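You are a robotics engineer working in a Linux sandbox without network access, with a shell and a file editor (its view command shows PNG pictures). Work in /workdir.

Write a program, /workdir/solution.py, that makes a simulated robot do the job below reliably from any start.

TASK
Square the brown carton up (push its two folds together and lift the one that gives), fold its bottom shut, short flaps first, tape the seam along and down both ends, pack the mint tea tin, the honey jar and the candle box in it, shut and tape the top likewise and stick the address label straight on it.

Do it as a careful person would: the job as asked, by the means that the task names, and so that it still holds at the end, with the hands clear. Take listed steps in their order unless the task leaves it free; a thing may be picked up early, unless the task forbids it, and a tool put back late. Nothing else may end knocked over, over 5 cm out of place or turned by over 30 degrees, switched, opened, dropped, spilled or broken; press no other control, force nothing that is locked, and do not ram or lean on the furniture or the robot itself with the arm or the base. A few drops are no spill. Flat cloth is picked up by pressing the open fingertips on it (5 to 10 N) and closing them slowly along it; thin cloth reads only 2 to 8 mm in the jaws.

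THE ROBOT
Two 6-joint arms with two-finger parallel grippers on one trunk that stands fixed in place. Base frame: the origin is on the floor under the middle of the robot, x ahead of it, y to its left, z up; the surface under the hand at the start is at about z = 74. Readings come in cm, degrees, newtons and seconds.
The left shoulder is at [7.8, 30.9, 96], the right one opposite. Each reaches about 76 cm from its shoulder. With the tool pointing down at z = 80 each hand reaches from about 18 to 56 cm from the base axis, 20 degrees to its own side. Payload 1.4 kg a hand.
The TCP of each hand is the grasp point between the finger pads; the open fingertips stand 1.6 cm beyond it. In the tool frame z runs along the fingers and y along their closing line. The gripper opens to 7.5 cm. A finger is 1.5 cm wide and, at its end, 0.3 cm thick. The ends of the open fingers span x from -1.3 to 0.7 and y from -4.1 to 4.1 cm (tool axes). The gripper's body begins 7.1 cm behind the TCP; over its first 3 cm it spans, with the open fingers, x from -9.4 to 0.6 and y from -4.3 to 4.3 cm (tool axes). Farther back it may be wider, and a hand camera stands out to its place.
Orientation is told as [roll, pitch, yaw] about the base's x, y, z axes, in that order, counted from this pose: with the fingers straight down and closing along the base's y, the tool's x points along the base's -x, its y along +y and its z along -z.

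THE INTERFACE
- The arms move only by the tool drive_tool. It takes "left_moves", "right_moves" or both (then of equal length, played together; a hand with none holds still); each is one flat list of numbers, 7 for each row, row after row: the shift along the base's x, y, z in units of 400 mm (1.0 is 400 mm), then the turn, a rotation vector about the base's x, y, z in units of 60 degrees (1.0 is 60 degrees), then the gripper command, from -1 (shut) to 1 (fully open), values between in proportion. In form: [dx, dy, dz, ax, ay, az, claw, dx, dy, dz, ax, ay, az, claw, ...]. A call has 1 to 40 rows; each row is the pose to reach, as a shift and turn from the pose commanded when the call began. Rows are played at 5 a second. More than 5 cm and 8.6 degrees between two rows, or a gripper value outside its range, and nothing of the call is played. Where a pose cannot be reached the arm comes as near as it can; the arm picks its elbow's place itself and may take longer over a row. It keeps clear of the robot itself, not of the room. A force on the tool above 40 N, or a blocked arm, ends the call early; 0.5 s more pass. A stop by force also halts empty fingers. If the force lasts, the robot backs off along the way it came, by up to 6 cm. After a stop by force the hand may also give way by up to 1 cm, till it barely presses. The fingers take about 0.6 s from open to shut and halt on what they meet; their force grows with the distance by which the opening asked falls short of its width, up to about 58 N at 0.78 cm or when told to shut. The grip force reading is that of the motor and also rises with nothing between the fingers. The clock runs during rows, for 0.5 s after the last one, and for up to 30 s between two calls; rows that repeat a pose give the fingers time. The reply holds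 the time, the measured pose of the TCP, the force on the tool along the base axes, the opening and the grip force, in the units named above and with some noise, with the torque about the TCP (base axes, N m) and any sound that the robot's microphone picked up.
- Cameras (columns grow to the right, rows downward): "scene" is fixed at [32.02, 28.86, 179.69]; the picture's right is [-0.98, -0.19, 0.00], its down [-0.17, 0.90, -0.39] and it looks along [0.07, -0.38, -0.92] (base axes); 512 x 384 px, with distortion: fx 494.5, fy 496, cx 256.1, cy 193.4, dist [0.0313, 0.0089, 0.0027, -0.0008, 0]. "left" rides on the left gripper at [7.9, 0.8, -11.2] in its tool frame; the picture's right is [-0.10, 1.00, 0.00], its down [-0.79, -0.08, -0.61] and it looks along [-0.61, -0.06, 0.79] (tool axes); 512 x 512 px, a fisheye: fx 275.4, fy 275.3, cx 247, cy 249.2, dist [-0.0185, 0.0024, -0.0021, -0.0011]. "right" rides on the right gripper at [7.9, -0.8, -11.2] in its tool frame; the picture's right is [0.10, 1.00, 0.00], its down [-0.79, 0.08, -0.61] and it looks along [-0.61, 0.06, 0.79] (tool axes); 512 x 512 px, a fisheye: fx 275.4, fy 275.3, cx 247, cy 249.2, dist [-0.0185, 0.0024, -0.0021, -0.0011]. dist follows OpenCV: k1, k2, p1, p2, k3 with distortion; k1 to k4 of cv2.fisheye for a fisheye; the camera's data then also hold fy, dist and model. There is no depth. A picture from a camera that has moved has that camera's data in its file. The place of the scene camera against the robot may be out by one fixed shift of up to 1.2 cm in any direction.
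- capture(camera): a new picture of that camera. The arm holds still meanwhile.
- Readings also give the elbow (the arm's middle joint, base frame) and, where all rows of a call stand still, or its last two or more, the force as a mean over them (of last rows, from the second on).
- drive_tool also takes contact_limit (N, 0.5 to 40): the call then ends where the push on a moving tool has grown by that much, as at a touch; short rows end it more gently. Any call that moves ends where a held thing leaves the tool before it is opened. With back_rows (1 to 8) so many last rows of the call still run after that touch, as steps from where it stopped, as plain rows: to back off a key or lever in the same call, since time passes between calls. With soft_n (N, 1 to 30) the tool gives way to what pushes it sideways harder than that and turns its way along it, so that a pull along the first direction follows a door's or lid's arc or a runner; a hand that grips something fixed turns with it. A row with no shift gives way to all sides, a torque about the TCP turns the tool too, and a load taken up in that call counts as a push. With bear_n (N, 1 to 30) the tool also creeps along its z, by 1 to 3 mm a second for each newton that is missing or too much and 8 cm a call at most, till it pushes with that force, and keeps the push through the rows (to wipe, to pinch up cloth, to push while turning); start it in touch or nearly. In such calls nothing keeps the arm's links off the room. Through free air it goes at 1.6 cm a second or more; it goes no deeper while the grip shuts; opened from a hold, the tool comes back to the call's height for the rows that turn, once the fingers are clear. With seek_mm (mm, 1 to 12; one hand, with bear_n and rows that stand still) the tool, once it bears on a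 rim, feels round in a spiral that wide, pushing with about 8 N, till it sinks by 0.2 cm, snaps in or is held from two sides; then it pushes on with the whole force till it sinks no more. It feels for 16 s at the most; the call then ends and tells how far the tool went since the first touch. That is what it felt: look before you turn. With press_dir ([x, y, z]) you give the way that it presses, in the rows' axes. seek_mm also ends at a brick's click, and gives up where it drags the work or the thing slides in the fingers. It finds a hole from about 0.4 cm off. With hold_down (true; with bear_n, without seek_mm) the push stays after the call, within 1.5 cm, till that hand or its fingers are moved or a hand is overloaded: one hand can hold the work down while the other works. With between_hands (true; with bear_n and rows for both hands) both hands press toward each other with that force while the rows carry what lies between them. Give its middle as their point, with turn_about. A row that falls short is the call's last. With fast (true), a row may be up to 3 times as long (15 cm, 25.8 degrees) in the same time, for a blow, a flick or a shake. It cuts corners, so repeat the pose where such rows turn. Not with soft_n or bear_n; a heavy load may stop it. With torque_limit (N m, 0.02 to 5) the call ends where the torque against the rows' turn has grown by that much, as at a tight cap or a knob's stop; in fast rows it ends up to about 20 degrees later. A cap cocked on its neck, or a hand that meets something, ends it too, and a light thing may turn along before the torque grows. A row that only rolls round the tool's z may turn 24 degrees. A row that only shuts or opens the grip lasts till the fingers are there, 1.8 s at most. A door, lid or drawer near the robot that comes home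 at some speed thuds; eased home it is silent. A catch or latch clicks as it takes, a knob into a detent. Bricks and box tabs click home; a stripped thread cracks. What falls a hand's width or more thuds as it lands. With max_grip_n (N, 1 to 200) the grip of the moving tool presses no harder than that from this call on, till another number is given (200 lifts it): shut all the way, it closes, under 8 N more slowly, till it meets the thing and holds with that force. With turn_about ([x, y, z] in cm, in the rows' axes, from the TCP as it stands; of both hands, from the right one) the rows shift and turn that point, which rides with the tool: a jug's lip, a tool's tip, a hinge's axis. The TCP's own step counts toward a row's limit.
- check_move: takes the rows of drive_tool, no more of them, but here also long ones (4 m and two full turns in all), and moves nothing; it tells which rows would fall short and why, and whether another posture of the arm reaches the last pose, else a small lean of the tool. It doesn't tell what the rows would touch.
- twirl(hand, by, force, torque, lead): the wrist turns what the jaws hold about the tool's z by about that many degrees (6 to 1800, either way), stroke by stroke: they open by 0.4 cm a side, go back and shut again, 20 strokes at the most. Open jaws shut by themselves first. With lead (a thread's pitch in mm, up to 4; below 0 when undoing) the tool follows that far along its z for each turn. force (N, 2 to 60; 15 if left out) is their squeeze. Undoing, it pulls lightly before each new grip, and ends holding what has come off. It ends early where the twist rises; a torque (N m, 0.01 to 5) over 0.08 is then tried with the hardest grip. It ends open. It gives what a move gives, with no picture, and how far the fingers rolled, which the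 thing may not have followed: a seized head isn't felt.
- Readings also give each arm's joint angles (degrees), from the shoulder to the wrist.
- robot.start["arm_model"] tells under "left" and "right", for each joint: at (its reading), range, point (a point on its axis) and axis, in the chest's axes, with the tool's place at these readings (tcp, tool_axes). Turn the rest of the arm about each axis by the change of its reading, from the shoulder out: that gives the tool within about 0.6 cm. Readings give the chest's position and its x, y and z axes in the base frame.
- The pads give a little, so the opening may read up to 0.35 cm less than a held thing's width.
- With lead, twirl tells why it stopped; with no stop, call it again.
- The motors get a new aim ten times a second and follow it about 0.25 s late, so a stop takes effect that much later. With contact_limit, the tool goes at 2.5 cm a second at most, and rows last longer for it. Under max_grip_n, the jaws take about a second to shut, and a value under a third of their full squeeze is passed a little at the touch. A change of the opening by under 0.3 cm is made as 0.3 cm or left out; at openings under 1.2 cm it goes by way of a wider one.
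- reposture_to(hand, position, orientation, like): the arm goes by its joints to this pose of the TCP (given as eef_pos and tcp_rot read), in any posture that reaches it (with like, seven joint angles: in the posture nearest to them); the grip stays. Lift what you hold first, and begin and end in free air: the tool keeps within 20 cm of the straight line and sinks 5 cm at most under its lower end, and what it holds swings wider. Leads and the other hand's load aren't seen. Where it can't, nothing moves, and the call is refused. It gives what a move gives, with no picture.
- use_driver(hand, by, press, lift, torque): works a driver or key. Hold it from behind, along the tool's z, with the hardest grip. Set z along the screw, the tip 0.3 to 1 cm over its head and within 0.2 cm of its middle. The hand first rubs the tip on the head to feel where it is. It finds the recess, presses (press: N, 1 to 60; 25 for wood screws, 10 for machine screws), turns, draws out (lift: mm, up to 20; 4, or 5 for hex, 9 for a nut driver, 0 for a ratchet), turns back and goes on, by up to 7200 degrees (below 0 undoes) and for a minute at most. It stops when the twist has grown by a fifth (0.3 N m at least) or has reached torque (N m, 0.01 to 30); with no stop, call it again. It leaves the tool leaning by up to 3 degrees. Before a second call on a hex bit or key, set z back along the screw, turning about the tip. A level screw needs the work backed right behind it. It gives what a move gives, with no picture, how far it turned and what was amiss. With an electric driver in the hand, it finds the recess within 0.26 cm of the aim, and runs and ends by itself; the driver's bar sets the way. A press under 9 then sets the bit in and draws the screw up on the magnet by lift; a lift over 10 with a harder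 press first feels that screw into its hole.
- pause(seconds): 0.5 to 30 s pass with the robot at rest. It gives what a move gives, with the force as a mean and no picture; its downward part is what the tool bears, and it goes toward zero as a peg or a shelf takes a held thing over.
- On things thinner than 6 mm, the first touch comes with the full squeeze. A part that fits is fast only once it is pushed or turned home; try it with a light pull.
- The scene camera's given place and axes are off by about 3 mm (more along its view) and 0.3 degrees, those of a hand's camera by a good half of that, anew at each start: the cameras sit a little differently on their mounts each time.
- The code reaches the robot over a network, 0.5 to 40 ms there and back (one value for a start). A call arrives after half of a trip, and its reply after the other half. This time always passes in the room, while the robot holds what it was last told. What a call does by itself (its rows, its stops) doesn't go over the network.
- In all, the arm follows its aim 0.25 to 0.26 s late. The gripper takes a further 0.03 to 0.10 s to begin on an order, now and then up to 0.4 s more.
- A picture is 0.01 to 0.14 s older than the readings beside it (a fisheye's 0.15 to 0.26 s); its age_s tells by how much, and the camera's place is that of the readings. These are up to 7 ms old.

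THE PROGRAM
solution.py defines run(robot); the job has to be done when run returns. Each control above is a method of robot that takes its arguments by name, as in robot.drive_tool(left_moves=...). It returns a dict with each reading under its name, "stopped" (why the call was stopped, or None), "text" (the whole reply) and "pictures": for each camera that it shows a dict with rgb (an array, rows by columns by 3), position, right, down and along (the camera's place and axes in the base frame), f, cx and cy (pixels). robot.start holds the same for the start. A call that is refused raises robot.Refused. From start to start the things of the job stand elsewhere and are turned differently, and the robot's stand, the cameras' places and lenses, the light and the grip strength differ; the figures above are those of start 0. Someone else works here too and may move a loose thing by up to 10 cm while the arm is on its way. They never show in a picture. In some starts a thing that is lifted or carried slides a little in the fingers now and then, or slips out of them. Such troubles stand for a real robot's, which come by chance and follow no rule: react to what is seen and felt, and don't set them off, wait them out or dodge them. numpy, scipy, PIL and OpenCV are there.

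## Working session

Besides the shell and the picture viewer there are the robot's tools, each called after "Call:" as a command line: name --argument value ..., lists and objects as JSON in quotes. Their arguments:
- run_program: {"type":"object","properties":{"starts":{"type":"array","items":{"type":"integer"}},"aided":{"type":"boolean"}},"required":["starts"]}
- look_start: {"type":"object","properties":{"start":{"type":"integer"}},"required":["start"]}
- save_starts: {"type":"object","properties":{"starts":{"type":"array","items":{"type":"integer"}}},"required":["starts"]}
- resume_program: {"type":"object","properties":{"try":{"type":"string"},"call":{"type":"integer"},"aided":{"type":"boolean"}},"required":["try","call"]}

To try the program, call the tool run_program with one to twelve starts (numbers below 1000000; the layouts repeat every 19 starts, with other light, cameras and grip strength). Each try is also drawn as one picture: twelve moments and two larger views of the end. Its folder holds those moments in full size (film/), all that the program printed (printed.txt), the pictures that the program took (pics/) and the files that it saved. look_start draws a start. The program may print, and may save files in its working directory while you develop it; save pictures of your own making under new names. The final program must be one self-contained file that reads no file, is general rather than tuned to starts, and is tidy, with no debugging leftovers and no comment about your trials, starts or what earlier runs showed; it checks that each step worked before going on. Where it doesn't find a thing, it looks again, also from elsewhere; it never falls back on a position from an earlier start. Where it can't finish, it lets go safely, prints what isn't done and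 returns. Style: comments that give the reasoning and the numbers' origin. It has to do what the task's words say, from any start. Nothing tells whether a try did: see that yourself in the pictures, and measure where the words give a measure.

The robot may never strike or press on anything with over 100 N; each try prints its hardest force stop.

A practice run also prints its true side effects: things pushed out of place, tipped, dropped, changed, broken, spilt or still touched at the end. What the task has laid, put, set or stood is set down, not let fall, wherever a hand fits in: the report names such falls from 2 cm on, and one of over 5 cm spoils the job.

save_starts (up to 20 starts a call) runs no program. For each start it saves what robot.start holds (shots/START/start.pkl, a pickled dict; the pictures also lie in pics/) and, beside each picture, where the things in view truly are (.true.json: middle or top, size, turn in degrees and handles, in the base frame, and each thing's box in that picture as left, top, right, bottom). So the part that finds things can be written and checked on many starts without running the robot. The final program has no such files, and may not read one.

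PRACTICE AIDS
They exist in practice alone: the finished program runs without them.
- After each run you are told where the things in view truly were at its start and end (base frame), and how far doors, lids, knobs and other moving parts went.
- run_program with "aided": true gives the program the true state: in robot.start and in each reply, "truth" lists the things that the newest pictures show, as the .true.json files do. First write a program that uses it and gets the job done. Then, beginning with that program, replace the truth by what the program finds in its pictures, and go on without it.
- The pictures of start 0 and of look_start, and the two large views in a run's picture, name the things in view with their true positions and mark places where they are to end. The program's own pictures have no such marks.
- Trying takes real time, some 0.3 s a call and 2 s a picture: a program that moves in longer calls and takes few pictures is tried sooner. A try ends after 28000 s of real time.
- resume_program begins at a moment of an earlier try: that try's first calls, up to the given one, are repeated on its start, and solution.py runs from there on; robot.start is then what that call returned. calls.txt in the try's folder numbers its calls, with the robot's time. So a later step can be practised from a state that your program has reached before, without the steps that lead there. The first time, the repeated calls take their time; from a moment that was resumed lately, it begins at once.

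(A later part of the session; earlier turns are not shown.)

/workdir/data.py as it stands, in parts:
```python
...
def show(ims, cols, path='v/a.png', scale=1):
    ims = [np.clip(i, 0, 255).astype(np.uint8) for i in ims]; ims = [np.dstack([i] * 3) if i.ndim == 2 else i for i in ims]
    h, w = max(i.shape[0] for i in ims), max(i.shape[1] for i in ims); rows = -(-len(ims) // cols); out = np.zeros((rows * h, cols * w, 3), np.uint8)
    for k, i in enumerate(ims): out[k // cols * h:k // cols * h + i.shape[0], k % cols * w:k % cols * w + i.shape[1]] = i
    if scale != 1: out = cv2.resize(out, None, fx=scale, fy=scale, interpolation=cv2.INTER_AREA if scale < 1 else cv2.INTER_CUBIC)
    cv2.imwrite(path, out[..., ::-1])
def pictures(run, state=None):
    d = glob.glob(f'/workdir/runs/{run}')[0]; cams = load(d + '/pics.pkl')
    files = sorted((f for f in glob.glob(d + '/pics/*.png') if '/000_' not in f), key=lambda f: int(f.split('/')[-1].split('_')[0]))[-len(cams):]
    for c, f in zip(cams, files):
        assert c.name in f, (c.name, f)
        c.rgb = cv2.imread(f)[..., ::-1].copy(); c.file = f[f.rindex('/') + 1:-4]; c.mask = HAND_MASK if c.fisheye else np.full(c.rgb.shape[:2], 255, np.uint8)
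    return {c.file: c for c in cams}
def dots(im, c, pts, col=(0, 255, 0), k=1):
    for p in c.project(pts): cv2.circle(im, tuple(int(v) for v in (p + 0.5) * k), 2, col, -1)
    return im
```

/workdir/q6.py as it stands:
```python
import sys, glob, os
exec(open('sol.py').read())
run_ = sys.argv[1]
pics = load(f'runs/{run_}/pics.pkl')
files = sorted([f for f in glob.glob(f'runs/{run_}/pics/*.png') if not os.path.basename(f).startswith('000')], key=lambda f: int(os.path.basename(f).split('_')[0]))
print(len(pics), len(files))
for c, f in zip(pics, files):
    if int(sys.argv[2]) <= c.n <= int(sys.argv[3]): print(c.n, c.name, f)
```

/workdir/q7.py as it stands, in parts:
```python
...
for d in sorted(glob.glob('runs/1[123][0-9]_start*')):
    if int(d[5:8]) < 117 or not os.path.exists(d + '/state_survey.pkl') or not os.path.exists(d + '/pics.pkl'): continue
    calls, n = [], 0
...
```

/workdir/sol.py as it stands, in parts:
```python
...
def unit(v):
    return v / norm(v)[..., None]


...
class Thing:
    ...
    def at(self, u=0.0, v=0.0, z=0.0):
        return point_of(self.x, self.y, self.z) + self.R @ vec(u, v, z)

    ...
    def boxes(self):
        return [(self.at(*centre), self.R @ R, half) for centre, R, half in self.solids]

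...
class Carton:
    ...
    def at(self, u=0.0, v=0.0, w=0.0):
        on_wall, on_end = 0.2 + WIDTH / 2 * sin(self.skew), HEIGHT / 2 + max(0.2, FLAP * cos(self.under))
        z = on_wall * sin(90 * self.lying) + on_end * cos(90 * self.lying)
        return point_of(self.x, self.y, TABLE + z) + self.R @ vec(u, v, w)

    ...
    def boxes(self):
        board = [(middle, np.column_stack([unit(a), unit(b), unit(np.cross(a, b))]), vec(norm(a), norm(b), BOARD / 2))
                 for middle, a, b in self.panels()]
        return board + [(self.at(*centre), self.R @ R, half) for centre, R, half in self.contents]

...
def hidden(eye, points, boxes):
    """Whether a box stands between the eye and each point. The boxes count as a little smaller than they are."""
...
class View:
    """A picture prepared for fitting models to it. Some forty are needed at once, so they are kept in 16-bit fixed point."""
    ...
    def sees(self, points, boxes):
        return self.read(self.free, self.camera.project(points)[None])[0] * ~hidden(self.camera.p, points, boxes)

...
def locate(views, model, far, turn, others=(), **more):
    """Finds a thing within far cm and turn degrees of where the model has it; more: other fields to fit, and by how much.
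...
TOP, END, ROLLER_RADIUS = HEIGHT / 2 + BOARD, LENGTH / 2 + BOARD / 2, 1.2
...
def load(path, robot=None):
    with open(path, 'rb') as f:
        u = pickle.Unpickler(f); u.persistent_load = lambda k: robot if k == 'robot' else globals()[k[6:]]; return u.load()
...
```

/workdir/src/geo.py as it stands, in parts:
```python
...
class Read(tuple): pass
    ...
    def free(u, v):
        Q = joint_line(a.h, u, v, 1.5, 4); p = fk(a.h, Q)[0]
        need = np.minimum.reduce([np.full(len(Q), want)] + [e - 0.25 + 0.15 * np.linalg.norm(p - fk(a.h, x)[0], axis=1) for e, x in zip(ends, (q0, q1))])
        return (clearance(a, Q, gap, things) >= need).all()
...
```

```bash
cd /workdir && python3 q6.py 131_start2001 1490 1493; python3 q6.py 131_start2004 667 670; python3 q6.py 131_start2009 667 670; for d in runs/131_start* runs/130_start* runs/126_start*; do echo "${d#runs/} $(awk '/^MARK candles/{f=1} /^MARK top/{f=0} f' $d/out.txt | grep -a -E 'LOOK carton|place carton' | head -3 | awk '{printf "%s %s %s | ", $3, $4, $5}') $(awk '/^MARK candles/{f=1} /^MARK top/{f=0} f' $d/out.txt | grep -a -c -E 'SLIDE') $(awk '/^MARK candles/{f=1} /^MARK top/{f=0} f' $d/out.txt | grep -a -E 'tips' | awk '{printf "%s%s ", substr($2,1,1), $4}' | cut -c1-50)"; done | grep '|'
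```

```text
169 169
1492 right runs/131_start2001/pics/1540_right.png
161 161
669 right runs/131_start2004/pics/710_right.png
155 155
669 right runs/131_start2009/pics/712_right.png
131_start1998 31.9 -18.1 -54.4 | 36.0 -15.4 -56.0 | 37.0 -22.1 -55.8 |  0 l8 r24 l8 r24 r7 l3 r12 l2 r19 r9 l3 
131_start1999 37.4 -21.8 -55.8 | 34.9 -18.2 -57.5 | 37.0 -22.1 -55.8 |  0 l9 r31 l9 r31 r7 r3 l3 
131_start2000 31.2 -14.5 -47.7 | 37.1 -13.1 -56.0 | 37.0 -21.9 -55.9 |  1 l11 r19 l11 r19 r3 l2 
131_start2001 37.1 -13.2 -53.8 | 37.1 -13.5 -54.0 | 37.0 -22.1 -56.2 |  0 l7 r17 l7 r17 r4 l3 
131_start2002 35.1 -16.0 -52.3 | 34.8 -15.5 -53.4 | 37.0 -22.1 -56.0 |  0 l8 r23 l8 r23 l3 r11 l2 r11 r5 l2 
131_start2004 31.1 -16.4 -55.6 | 36.6 -13.2 -55.8 | 37.0 -22.1 -56.0 |  1 l8 r26 l8 r26 r5 l3 
131_start2008 32.9 -14.5 -54.4 | 36.9 -13.0 -56.1 | 37.1 -22.1 -56.0 |  0 l10 r15 l10 r15 r6 l4 
131_start2009 37.4 -21.7 -55.8 | 38.0 -14.4 -58.0 | 37.0 -21.9 -55.9 |  1 l9 r28 l9 r28 l4 r13 l3 r14 l6 r13 l4 r14 l3 r8 l3
130_start1005 40.8 -11.5 -54.7 | 37.9 -13.0 -56.9 | 37.9 -21.9 -55.9 |  0 l10 r21 l10 r21 r3 l2 
130_start1006 32.4 -14.7 -47.8 | 36.9 -13.0 -55.9 | 37.0 -22.1 -56.1 |  0 l9 r21 l12 r21 r4 l2 
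130_start1007 37.8 -22.1 -55.9 | 35.6 -16.5 -55.0 | 37.0 -22.0 -55.8 |  0 l9 r29 l9 r29 r4 l3 
130_start1008 37.5 -21.7 -55.8 | 36.6 -13.9 -55.1 | 37.1 -22.1 -55.8 |  0 l10 r32 l10 r32 r3 l3 
130_start1009 36.2 -13.3 -51.7 | 36.6 -13.8 -55.9 | 37.1 -22.1 -56.1 |  0 l8 r24 l9 r28 r6 l2 
130_start1015 37.3 -22.0 -55.9 | 35.2 -15.5 -54.6 | 37.0 -22.0 -56.0 |  0 l6 r15 l6 r15 r4 l4 
130_start1018 38.0 -12.9 -56.9 | 37.1 -13.0 -56.0 | 37.0 -22.1 -55.9 |  0 l11 r24 l11 r24 r5 r3 l3 
130_start1019 36.8 -12.5 -56.3 | 37.0 -13.0 -56.3 | 37.0 -22.0 -55.8 |  0 l10 r17 l10 r17 r4 l3 
126_start1003 37.5 -22.2 -56.9 | 35.4 -17.0 -56.7 | 37.0 -22.1 -56.1 |  0 l5 r15 l5 r15 r4 l4 
126_start1004 37.3 -12.7 -57.7 | 37.0 -12.9 -56.0 | 37.0 -22.0 -56.0 |  0 l8 r11 l8 r11 r4 l3 
126_start1012 32.3 -15.4 -48.6 | 37.0 -13.0 -56.1 | 37.0 -22.1 -56.2 |  0 l10 r16 l10 r16 r5 l1 
126_start1014 34.8 -16.2 -52.9 | 34.5 -15.7 -53.0 | 37.0 -22.1 -56.0 |  0 l10 r22 l10 r26 r7 l2 
126_start1016 31.9 -16.4 -58.1 | 36.8 -13.2 -55.9 | 37.1 -22.0 -56.0 |  0 l7 r26 l7 r26 r8 l2 
126_start1017 37.3 -21.9 -55.7 | 36.1 -15.8 -55.8 | 37.0 -22.1 -55.8 |  0 l13 r30 l13 r30 r3 l2 
126_start1019 37.3 -12.4 -56.2 | 37.1 -13.0 -56.0 | 37.0 -22.1 -55.9 |  1 l10 r16 l10 r16 r4 l3 r64 l0 r7 l1 r70 l0 r7 l1 l1
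```

```bash
cd /workdir && cat > q8.py <<'EOF'
from data import *
ims = []
for s, n in (2001, 1491), (2004, 668), (2009, 668):
    d = f'runs/131_start{s}'
    bench = load(d + '/state_survey.pkl')[0]; cams = list(pictures(d[5:]).values())
    i = max(k for k, c in enumerate(cams) if c.n <= n + 1); own = cams[i - 2:i + 1]
    carton = replace(next(c.found for c in cams[i::-1] if getattr(c, 'found', None) is not None and c.found.name == 'carton'), near=90, far=90)
    views = [View(c, bench.rig) for c in own]; c0 = carton; carton, sc = locate(views, carton, 6, 20, []); v = views[2]
    pts = np.array([carton.at(END, y, w) for y in (-4.5, -0.8, 0.8, 4.5) for w in (3, 1.5)])
    print(s, sc, carton.at() - c0.at(), carton.yaw - c0.yaw, carton.skew, 'facing', unit(v.camera.p - pts[2]) @ carton.R @ X, 'hidden', hidden(v.camera.p, pts, carton.boxes()) * 1, 'free', v.sees(pts, []))
    im = (v.camera.rgb * (0.5 + 0.5 * v.free[..., None] / v.ONE)).astype(np.uint8); ims.append(dots(im, v.camera, pts)[::-1, ::-1])
show(ims, 3, scale=0.8)
EOF
python3 q8.py
```

```text
2001 0.41042770981757754 [-0.4  0.1  0. ] 0.4082190009309272 93.96246864967969 facing 0.5211620034261607 hidden [0 1 0 0 0 0 0 0] free [1. 1. 1. 1. 1. 1. 1. 1.]
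2004 0.4287086057657747 [ 0.1 -0.6  0. ] 2.7748251440802107 86.65130360444225 facing 0.3110465686447747 hidden [0 0 0 0 0 0 1 1] free [1. 1. 1. 1. 1. 1. 1. 1.]
2009 0.455842227561621 [ 0.6 -0.6  0. ] 4.462368012223905 86.23669312138783 facing 0.27606308630129744 hidden [0 0 0 0 0 0 1 1] free [1. 1. 1. 1. 1. 1. 1. 1.]
```

View /workdir/v/a.png

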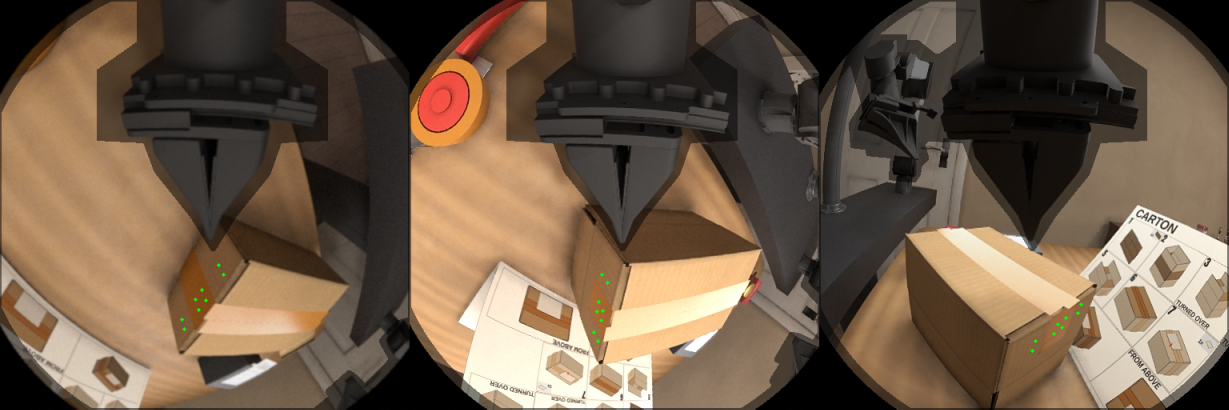

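```bash
cd /workdir && ls && wc -l p/*.py && cat p/l_pack.py
```

```text
a.txt
b.txt
ba.py
ba2.py
ba3.py
ba4.py
ba5.py
build.py
cal
cal.py
data.py
dd.sh
dry.py
e.py
e1.py
e2.py
e3.py
e4.py
ed.py
fake.py
fitf.py
fitm.py
fl2.py
fl_data.py
fl_test.py
flaps.pkl
flcases.pkl
hd.py
i_square_clasp.bak
last.sh
lay.py
lg.sh
lint.py
lo.sh
lq.sh
lr.sh
mem.py
mont.py
mv.py
mv2.py
op.py
op2.py
over.py
p
p_bak102
p_bak_ctx7
p_bak_ctx8
p_bak_ctx9
ph.sh
pics
plot.py
q1.py
q2.py
q3.py
q4.py
q5.py
q6.py
q7.py
q8.py
runs
s1.py
short.sh
shots
sight.pkl
sight102.pkl
sk.sh
sl.sh
sm.sh
sol.py
solution.py
src
st.py
start0
statics.py
t.py
t1.py
t10.py
t11.py
t12.py
t13.py
t14.py
t2.py
t3.py
t4.py
t5.py
t6.py
t7.py
t8.py
t9.py
v
x1.py
x2.py
xw.py
zoom.py
   226 p/a_base.py
   275 p/b_robot.py
   322 p/c_plan.py
    86 p/d_calib.py
   176 p/e_things.py
   166 p/f_see.py
   170 p/g_bench.py
   122 p/h_gun.py
   414 p/i_square.py
   151 p/j_flaps.py
   262 p/k_tape.py
   117 p/l_pack.py
    91 p/m_label.py
   124 p/n_run.py
   105 p/z_dev.py
  2807 total
# ---------------------------------------------------------------- packing

GOODS = (TIN, JAR, CANDLES)
TRAY_FLOOR, CARTON_FLOOR = 0.6, 0.75      # above the table
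# For each good: its size, the turn after which it looks the same, and the ranges of u and v for its middle in the carton.
# The right end stays free, so that the flap there can be bent in far enough to stay down.
PACKING = {TIN.name: ((5, 5, 6.8), 90, (-7.6, -7), (2.8, 4)), JAR.name: ((5, 5, 6.4), 1, (-7.5, -6.2), (-4, -2.8)),
           CANDLES.name: ((9, 4.6, 5), 180, (-0.8, 0.8), (-4, 4))}


def packing_place(bench, arm):
    """A hand can reach straight down only near its shoulder. The flaps are spread, but must leave it a way to the goods."""
    room = [rectangle(0, 0, 0, LENGTH, WIDTH, 4), rectangle(0, 0, 8, LENGTH + 6, WIDTH + 6, 4)]
    return bench.best_place(bench.carton, (37, -13 if arm is bench.left else -22, -56), (1.5, 2, 4), balls(np.vstack(room)[:, 0], 3),
                            lambda places: 2 * np.maximum(norm(places[:, :2] - shoulder(arm.side)[:2]) - 54, 0) ** 2)


def plan_packing(bench, arm, carton, good):
    """A cost, the grip in the good's frame, and the tool's pose and the good's place as it is set down in the carton."""
    size, period, u_range, v_range = PACKING[good.name]
    size, gap, space = vec(*size), size[1] + 1, bench.space(good.name, 'carton').plus(carton.boxes())
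    shell = grid([-1, 0, 1], [-1, 0, 1], [0.3, 0.65, 1]) * size * (0.5, 0.5, 1) * ((0.8, 0.8, 1) if period == 1 else 1)

    def poses(x):
        """x: the grip's turn, lean, depth and offset; the good's turn in the carton, its two tilts and its place."""
        turn, lean, depth, offset, final, tilt_u, tilt_v, u, v = x.T
        G = rz(np.round(turn / period) * period) @ ry(lean) @ DOWN
        g = point_of(offset, 0, size[2] - depth) - G @ TIP
        final = np.round(final / min(period, 90)) * min(period, 90)
        R = carton.R @ rx(tilt_u) @ ry(tilt_v) @ rz(final)
        foot = carton.at() + point_of(u, v, 0) @ carton.R.T
        foot[:, 2] = TABLE + CARTON_FLOOR - (grid([-1, 1], [-1, 1], [0]) * size / 2 @ R.transpose(0, 2, 1))[..., 2].min(1)
        return (g, G), (foot, R), final

    def cost(x):
        (g, G), (foot, R), _ = poses(x)
        points = foot[:, None] + shell @ R.transpose(0, 2, 1)
        total = (x[:, 1] / 50) ** 2 + 2 * (2.2 - x[:, 2]) + (x[:, 3] / 2) ** 2 + (x[:, 5] ** 2 + x[:, 6] ** 2) / 100
        u, v, _ = ((points - carton.at()) @ carton.R).T
        total += 9 * np.maximum(np.maximum(u - 3.3, abs(v) + 0.5 - WIDTH / 2).max(0), 0) ** 2 + 99 * (abs(v).max(0) > WIDTH / 2)
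        take, leave = (good.at(0, 0, TRAY_FLOOR) + g @ good.R.T, good.R @ G), (foot + apply(R, g), R @ G)
        total += sum(strain(arm.solve(*pose)[1]) for pose in (take, raised(take, 7), leave, raised(leave, 4))) / 2
        best = np.argsort(total)[:300]
        total[best] += 9 * np.maximum(1.2 - box_distance(points[best], space.things).min(1), 0) ** 2 - 999
        for pose, wider in (leave, 0), (raised(leave, 3), 0), (take, 1), (raised(take, 3.5), 1), (raised(take, 7.5), 1):
            total = posture_cost(arm, *pose, gap + wider, space, total, room=1.5, keep=200)
        return total + 999

    slack = (size[0] - 5) / 2
    x, least = search(cost, (-180, -45, 1.3, -slack, -180, -15, -15, u_range[0], v_range[0]),
                      (180, 45, 2.2, slack, 180, 15, 15, u_range[1], v_range[1]), 8000, 6)
    cost(x[None]); print('  pack', good.name, arm.name, x, '%.0f' % least)  # DEV
    (g, G), (foot, R), final = poses(x[None])
    place = replace(good, x=foot[0, 0], y=foot[0, 1], yaw=carton.yaw + final[0], z=TABLE + CARTON_FLOOR - TRAY_FLOOR)
    return least, (g[0] + TRAY_FLOOR * Z, G[0]), (foot[0] + R[0] @ g[0], R[0] @ G[0]), place


def way_out(bench, arm, pose, up, gap, name):
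    """Poses from a set-down to above the flaps. The higher the hand is, the more it may swing. up: of the good, in the tool frame."""
    stages, space = [], bench.space(name).beside(bench.rig.other(arm))
    for height in range(3, 19, 3):
        swing = RANDOM.random((400, 1)) * ((height - 3) / 15) ** 0.7
        rotations = turned(RANDOM.normal(0, 30, (400, 3)) * swing) @ pose[1]
        positions = pose[0] + Z * height + RANDOM.normal(0, (4, 4, 0), (400, 3)) * swing
        stages.append((positions, rotations, 10 * (1 - (rotations @ up)[:, 2]), space))
    return thread(arm, stages, gap, 6, 200)[0]


def put_in(bench, arm, name):
    rig, size = bench.rig, vec(*PACKING[name][0])
    gap, plan = size[1] + 1, []

    def grip(good):
        cost, *plan[:] = plan_packing(bench, arm, bench.carton, good)
        if cost > 45 + 30 * bench.failures:
            raise Trouble(f'the {arm.name} hand cannot set the {name} into the carton')
        return plan[0]

    filling = grid(np.linspace(-1, 1, int(size[0] / 2)), [-1, 1], [0, 0.5, 1]) * (size - 2) * (0.5, 0.5, 1) + (1 + TRAY_FLOOR) * Z
    park(rig, rig.other(arm), bench.space())
    pick_up(bench, arm, name, grip, (gap + 1, size[1] - 0.05), 20, balls(filling, 1.15), (2, filling.mean(0)))
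    (_, G), leave, place = plan
    way = way_out(bench, arm, leave, G[2], gap, name)
    travel(rig, arm, way[-1], bench.space(name), upright=G[2])
    rig.settle(arm)
    if not stands_at(bench.carton, bench.look(bench.carton, arm)):
        raise Trouble('the carton has been moved')
    rig.move(arm, *way[::-1], step=1.2)
    rig.settle(arm)
    rig.move(arm, leave, step=0.5, hold=2)
    arm.let_go()
    bench.note(place)
    rig.jaws(arm, gap)
    rig.move(arm, *way, step=1.5, hold=2)
    bench.look(place, arm, least=0.2)


def pack(bench, name):
    """Packs a good with the hand that has more room for it. From then on the good counts as part of the carton."""
    def bother(choice):
        return plan_packing(bench, *choice, bench.things[name])[0] + 8 * (choice[1] is not bench.carton)

    def inside():
        u, v, _ = (bench.things[name].at() - bench.carton.at()) @ bench.carton.R
        return abs(u) < LENGTH / 2 and abs(v) < WIDTH / 2

    if bench.failures:
        bench.look(bench.things[name], bench.left, aim=True, least=0.2)
    if not inside():
        arm, place = min([(arm, place) for arm in bench.rig.arms for place in (bench.carton, packing_place(bench, arm))], key=bother)
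        stand_up(bench, place, 1)
        put_in(bench, arm, name)
    if not inside():
        raise Trouble(f'the {name} is not in the carton')
    carton = bench.carton
    filling = [((centre - carton.at()) @ carton.R, carton.R.T @ R, half) for centre, R, half in bench.things.pop(name).boxes()]
    bench.note(replace(carton, contents=(*carton.contents, *filling)))
```

```bash
cd /workdir && cat p/n_run.py && cat s1.py && cat p/z_dev.py
```

```text
# ---------------------------------------------------------------- the job

def bottom_place(bench):
    # There has to be room for the carton to be sheared both ways, and behind it for a hand and for it to be tipped over.
    room = [grid([-15, 15], [-5, 5], [3, 20]), grid([-11, -4, 4, 11], [14], [0.1]), grid([-11, -4, 4, 11], [19], [13])]
    return work_place(bench, Carton(0, 0, 0), balls(np.vstack(room), 2))


def top_place(bench):
    room = rectangle(0, 0, 15, LENGTH + 8, WIDTH + 8, 4)[:, 0]
    return work_place(bench, Carton(0, 0, 0, under=90), balls(room, 4))


def square_up(bench):
    open_carton(bench)
    stand_up(bench, bottom_place(bench))
    set_square(bench)


def fold_short_bottom_flaps(bench):
    """They are bent far into the carton, so that they stay level and the long ones can pass over them."""
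    bend_until(bench, SHORT, 156, lambda angles: angles >= 87)
    return carry(bench, bottom_place(bench), [bench.left])


def fold_bottom(bench):
    if bench.carton.lying:
        square_up(bench)
    slide(bench, bottom_place(bench), 6)
    fold_shut(bench, fold_short_bottom_flaps)


def turn_over(bench):
    if not bench.carton.under:
        slide(bench, bottom_place(bench))
        tip_over(bench)
    stand_up(bench, packing_place(bench, bench.left))


def spread_flaps(bench):
    """Bends the flaps outward, to make room for the hand."""
    stand_up(bench, packing_place(bench, bench.left), 6)
    for names in LONG, SHORT:
        bend_until(bench, names, -58, lambda angles: angles < -18)


def fold_top(bench):
    carton = inspect(bench, (), *bench.rig.arms)
    slide(bench, min((packing_place(bench, arm) for arm in bench.rig.arms), key=lambda place: norm(place.at() - carton.at())), 6)
    # From here on the fingers bear on the flaps over the goods, and need not keep clear of those.
    bench.note(replace(bench.carton, contents=()))
    fold_shut(bench, fold_short_top_flaps)


def put_gun_back(bench):
    move_gun(bench, bench.homes[GUN.name])


STEPS = {'make room beside the carton': lambda bench: lay_gun_aside(bench, flat_place(bench)),
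         'open the carton': open_carton,
         'square it up': square_up,
         'fold its bottom': fold_bottom,
         'tape its bottom': lambda bench: tape_seam(bench, bottom_place(bench)),
         'turn it over': turn_over,
         'spread its top flaps': spread_flaps,
         **{f'pack the {good.name}': lambda bench, name=good.name: pack(bench, name) for good in GOODS},
         'fold the top': fold_top,
         'tape the top': lambda bench: tape_seam(bench, top_place(bench)),
         'lay the label on': lay_label,
         'press the label down': press_label}


def survey(robot):
    """Calibrates the arms and finds all things. If one is missing, it looks again from other sides."""
    rig = Rig(robot)
    cameras = calibration_views(rig)
    fit_rig(rig, cameras)
    for way in (Z, Z - 0.4 * X, Z + 0.4 * Y):
        bench = Bench(rig)
        try:
            cameras += bench.survey_pictures(way)
            bench.find_all(cameras)
            return bench
        except Trouble as trouble:
            print('  !! SURVEY', trouble)  # DEV
            last = trouble
    raise last


def attempt(bench, step):
    """Runs a step. Each step starts from what it sees, so after a failure it can be run again."""
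    for bench.failures in range(5):
        try:
            if bench.failures:
                withdraw(bench)
            if bench.doubts:
                bench.settle_doubt(skew=8)
            if bench.failures and not bench.carton.lying and not bench.carton.taped:
                inspect(bench, LONG + SHORT, *bench.rig.arms)
            return step(bench)
        except Trouble as trouble:
            print('  !! RETRY', trouble, [f.name for f in traceback.extract_tb(trouble.__traceback__)][1:])  # DEV
            last = trouble
    with suppress(Trouble):
        withdraw(bench)
    raise last


def run(robot):
    try:
        bench = survey(robot)
    except Trouble as trouble:
        print(f'Nothing is done: {trouble}.')
        return
    # The gun goes back even if the parcel could not be finished.
    for steps in STEPS, {'put the tape gun back': put_gun_back}:
        for number, step in enumerate(steps.values()):
            try:
                attempt(bench, step)
            except Trouble as trouble:
                print(f'Not done: {", ".join(list(steps)[number:])}. Reason: {trouble}.')
                break
    with suppress(Trouble):
        withdraw(bench)
DSTEPS = dict(zip('aside open square bottom tape over spread tin jar candles top tape2 label press back'.split(), [*STEPS.values(), put_gun_back]))
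def dev_steps(bench, first, last='back'):
    names = list(DSTEPS)
    for k in names[names.index(first):names.index(last) + 1]: attempt(bench, DSTEPS[k]); mark(bench, k)
    if last == 'back': withdraw(bench)
def dev_main(robot):
    bench = dev_survey(robot); mark(bench, 'survey'); dev_steps(bench, 'aside')
# ---------------------------------------------------------------- DEV ONLY
import re, pickle, sys, time, contextlib, traceback, os
np.set_printoptions(precision=1, suppress=True, linewidth=200)
class Dev:
    n = 0; truth = {}; fresh = {}; pics = []; calls = 0; reply = {'text': ''}
def note_truth(reply):
    Dev.fresh = {t['name'].replace('brown carton ', ''): t for t in reply.get('truth', [])}; Dev.truth.update(Dev.fresh)
def fmt(v, d=1): return ' '.join(f'{x:.{d}f}' for x in v)
def flaps_text():
    T = Dev.fresh; sh = lambda k: ''.join(w[0].upper() if w == 'back' else w[0] for w in k.split()[:2])
    out = [f"{sh(k)}={t['now']:.0f}" for k, t in sorted(T.items(), key=lambda k: k[0].split()[1:]) if 'now' in t and 'flap' in k and abs(t['now']) > 1.5 and not ('bottom' in k and abs(t['now'] - 90) < 0.5)]
    for k in ('left wall', 'right wall', 'back wall'):
        if k in T: out.append('th=%.0f' % (T[k]['now'] if k[0] != 'b' else 180 - T[k]['now'])); break
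    if 'brown carton' in T: t = T['brown carton']; out.append(f"{fmt(t['centre'])} y{t['yaw']:.0f} t{t['tilt']}")
    return ' '.join(out)
class Spy:
    def __init__(s, robot): Dev.last = robot.start; s.r = robot; s.start = robot.start; s.Refused = robot.Refused; note_truth(robot.start)
    def __getattr__(s, k):
        def call(**kw):
            r = getattr(s.r, k)(**kw); Dev.n += 1
            if k != 'check_move': note_truth(r); Dev.reply = r
            if k == 'drive_tool': Dev.last = r
            return r
        return call
_drive, _capture = Rig.drive, Rig.capture
def drive(self, part, options):
    try: _drive(self, part, options)
    except Unreachable as e: Dev.reply = dict(Dev.last, text='', stopped='UNREACHABLE ' + re.sub(r'(, \d+)+|; another.*', '', str(e))); raise
    finally:
        extra = [l for l in Dev.reply['text'].split('\n') if not l.startswith(('clock', 'left_', 'right_', 'chest', 'left joints', 'right joints'))]
        print(f'[{Dev.n}]', ' | '.join(f"{a.name[0]} {fmt(a.goal[0] + a.goal[1] @ TIP)} e {fmt(a.lag)} F {fmt(Dev.reply[a.name + '_force'], 0)}" + (f' gap {a.gap}' if abs(a.gap - a.grip) > 0.15 else '') for a in part[0]), '|', flaps_text(), *(['!!', Dev.reply['stopped'], *extra] if extra or Dev.reply['stopped'] else []))
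def capture(self, name):
    c = _capture(self, name); c.truth = dict(Dev.truth); c.fresh = set(Dev.fresh); c.n = Dev.n; Dev.pics.append(c); return c
Rig.drive, Rig.capture = drive, capture
class Pickler(pickle.Pickler):
    def persistent_id(s, o):
        if isinstance(o, Spy): return 'robot'
        if isinstance(o, type) and o.__name__ in globals() and globals()[o.__name__] is o and o.__module__ == __name__: return 'class:' + o.__name__
def save(obj, path):
    with open(path, 'wb') as f: Pickler(f).dump(obj)
def load(path, robot=None):
    with open(path, 'rb') as f:
        u = pickle.Unpickler(f); u.persistent_load = lambda k: robot if k == 'robot' else globals()[k[6:]]; return u.load()
def resume(robot, pattern):
    import glob
    def off(f):
        b = load(f, robot)[0]; return sum(norm(a.reading[0] - robot.start[a.name + '_eef_pos']) for a in b.rig.arms)
    f = min(glob.glob('/workdir/runs/' + pattern), key=off); print('RESUME', f, off(f)); bench, Dev.n, Dev.truth = load(f, robot); Dev.start = int(re.search(r'start(\d+)', f)[1])
    if not hasattr(bench, 'gun_place'): bench.gun_place = bench.things['tape gun']
    return bench
TRUE = {'mint tea tin': ('mint tea tin', 0, 90), 'honey jar': ('honey jar', 0, 1e-3), 'candle box': ('candle box', 0, 180), 'tray': ('gift tray', 0, 180), 'label': ('address label', 90, 360), 'label on the carton': ('address label', 90, 180), 'tape gun': ('red tape gun', 0, 360)}
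def true_carton(T):
    for a, b in (('left wall', 'right wall'), ('brown carton', 'back wall')):
        if a in T and b in T and 'brown carton' in T: return (vec(*T[a]['centre']) + T[b]['centre']) / 2, T['brown carton']['yaw']
def error_of(t, T):
    if t.name == 'carton':
        c = true_carton(T)
        if c: return vec(*(t.at() - c[0]), wrap(t.yaw - c[1], 180))
    elif t.name in TRUE and TRUE[t.name][0] in T:
        k, dy, period = TRUE[t.name]; return vec(t.x - T[k]['centre'][0], t.y - T[k]['centre'][1], 0, wrap(t.yaw - T[k]['yaw'] - dy, period))
def report(bench, model, found, score, fits):
    e = error_of(found, Dev.truth); g = getattr(bench, 'gauge', 0)
    print('  LOOK', found.name, fmt((found.x, found.y, found.yaw)), ('skew %.0f' % found.skew if found.name == 'carton' else ''), 'moved', fmt((found.x - model.x, found.y - model.y, found.yaw - model.yaw)), 'score %.2f' % score, *['(%.2f)' % f[1] for f in fits[1:]], 'err', '?' if e is None else fmt(e - g))
    for c in Dev.pics[-len(bench.views):]: c.found = found
def mark(bench, name):
    views, bench.views = bench.views, []; save((bench, Dev.n, Dev.truth), f'state_{name}.pkl'); bench.views = views
    print('MARK', name, 'call', Dev.n, 'cpu %.0f' % time.process_time(), 'clock', Dev.reply.get('clock') if isinstance(Dev.reply, dict) else '')
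def dev_survey(robot):
    bench = survey(robot)
    E = {k: error_of(t, Dev.truth) for k, t in bench.things.items()}; E = {k: e for k, e in E.items() if e is not None}
    bench.gauge = np.median(list(E.values()), 0) * (1, 1, 0, 0) if E else 0
    print('gauge', bench.gauge, *[f'| {k[:3]} {fmt(e - bench.gauge)}' for k, e in E.items()])
    return bench
def run(robot):
    t = time.time()
    with open('out.txt', 'w', buffering=1) as f, contextlib.redirect_stdout(f):
        try: dev_main(Spy(robot))
        except Exception: traceback.print_exc(file=f); sys.stderr.write('EXC\n')
    for c in Dev.pics: c.rgb = c.mask = None
    save(Dev.pics, 'pics.pkl'); print('wall', round(time.time() - t), 'cpu', round(time.process_time()))
def true_roller(bench):
    T = Dev.fresh; g = T.get('red tape gun'); c = bench.carton
    pair = next(((a, b) for a, b in (('left wall', 'right wall'), ('brown carton', 'back wall')) if a in T and b in T), None)
    if g is None or 'brown carton' not in T: return None
    R = rz(c.yaw + wrap(T['brown carton']['yaw'] - c.yaw, 180))
    if pair: mid = (vec(*T[pair[0]]['centre']) + T[pair[1]]['centre']) / 2
    else: d = vec(*T['brown carton']['centre']); s = np.sign((c.at() - d) @ R[:, 1]); mid = d + R @ vec(0.35, 7.63 * s, 0)
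    G = bench.right.pose[1] @ WORK_GRIPS[c.under][1].T; a = unit(vec(*g['centre']) - g['handles'][0]); b = G @ unit(vec(9.36, 1.75, 0))
    return (vec(*g['centre']) + turned(np.degrees(np.cross(b, a))) @ G @ vec(14, -4.9, 0) - mid) @ R
def show_roller(stroke, want, press, pull):
    bench = stroke.bench; t = true_roller(bench); G = bench.carton.R.T @ bench.right.pose[1] @ WORK_GRIPS[bench.carton.under][1].T
    h = ' '.join(l[7:] for l in Dev.reply['text'].split('\n') if l.startswith('heard'))
    print(f'<{Dev.n}>', fmt(want[::2]), 'F', fmt((press, pull)), '| is', fmt(stroke.roller), 'L%.0f' % np.degrees(np.arctan2(-G[2, 0], G[0, 0])), 'a%.1f' % stroke.aside, '| T', '?' if t is None else fmt(t), h)
_play = Rig.play
def trace(rows=3, every=0, cams=('scene',)):
    """plays in short calls, with pictures"""
    def play(self, all_rows, **o):
        n = len(next(iter(all_rows.values())))
        if not rows or len(all_rows) < Dev.trace_arms: return _play(self, all_rows, **o)
        for k, i in enumerate(range(0, n, rows)):
            _play(self, {a: own[i:i + rows] for a, own in all_rows.items()}, **o)
            if every and k % every == 0:
                for c in cams: self.capture(c)
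    Rig.play = play
Dev.trace_arms = 2
```

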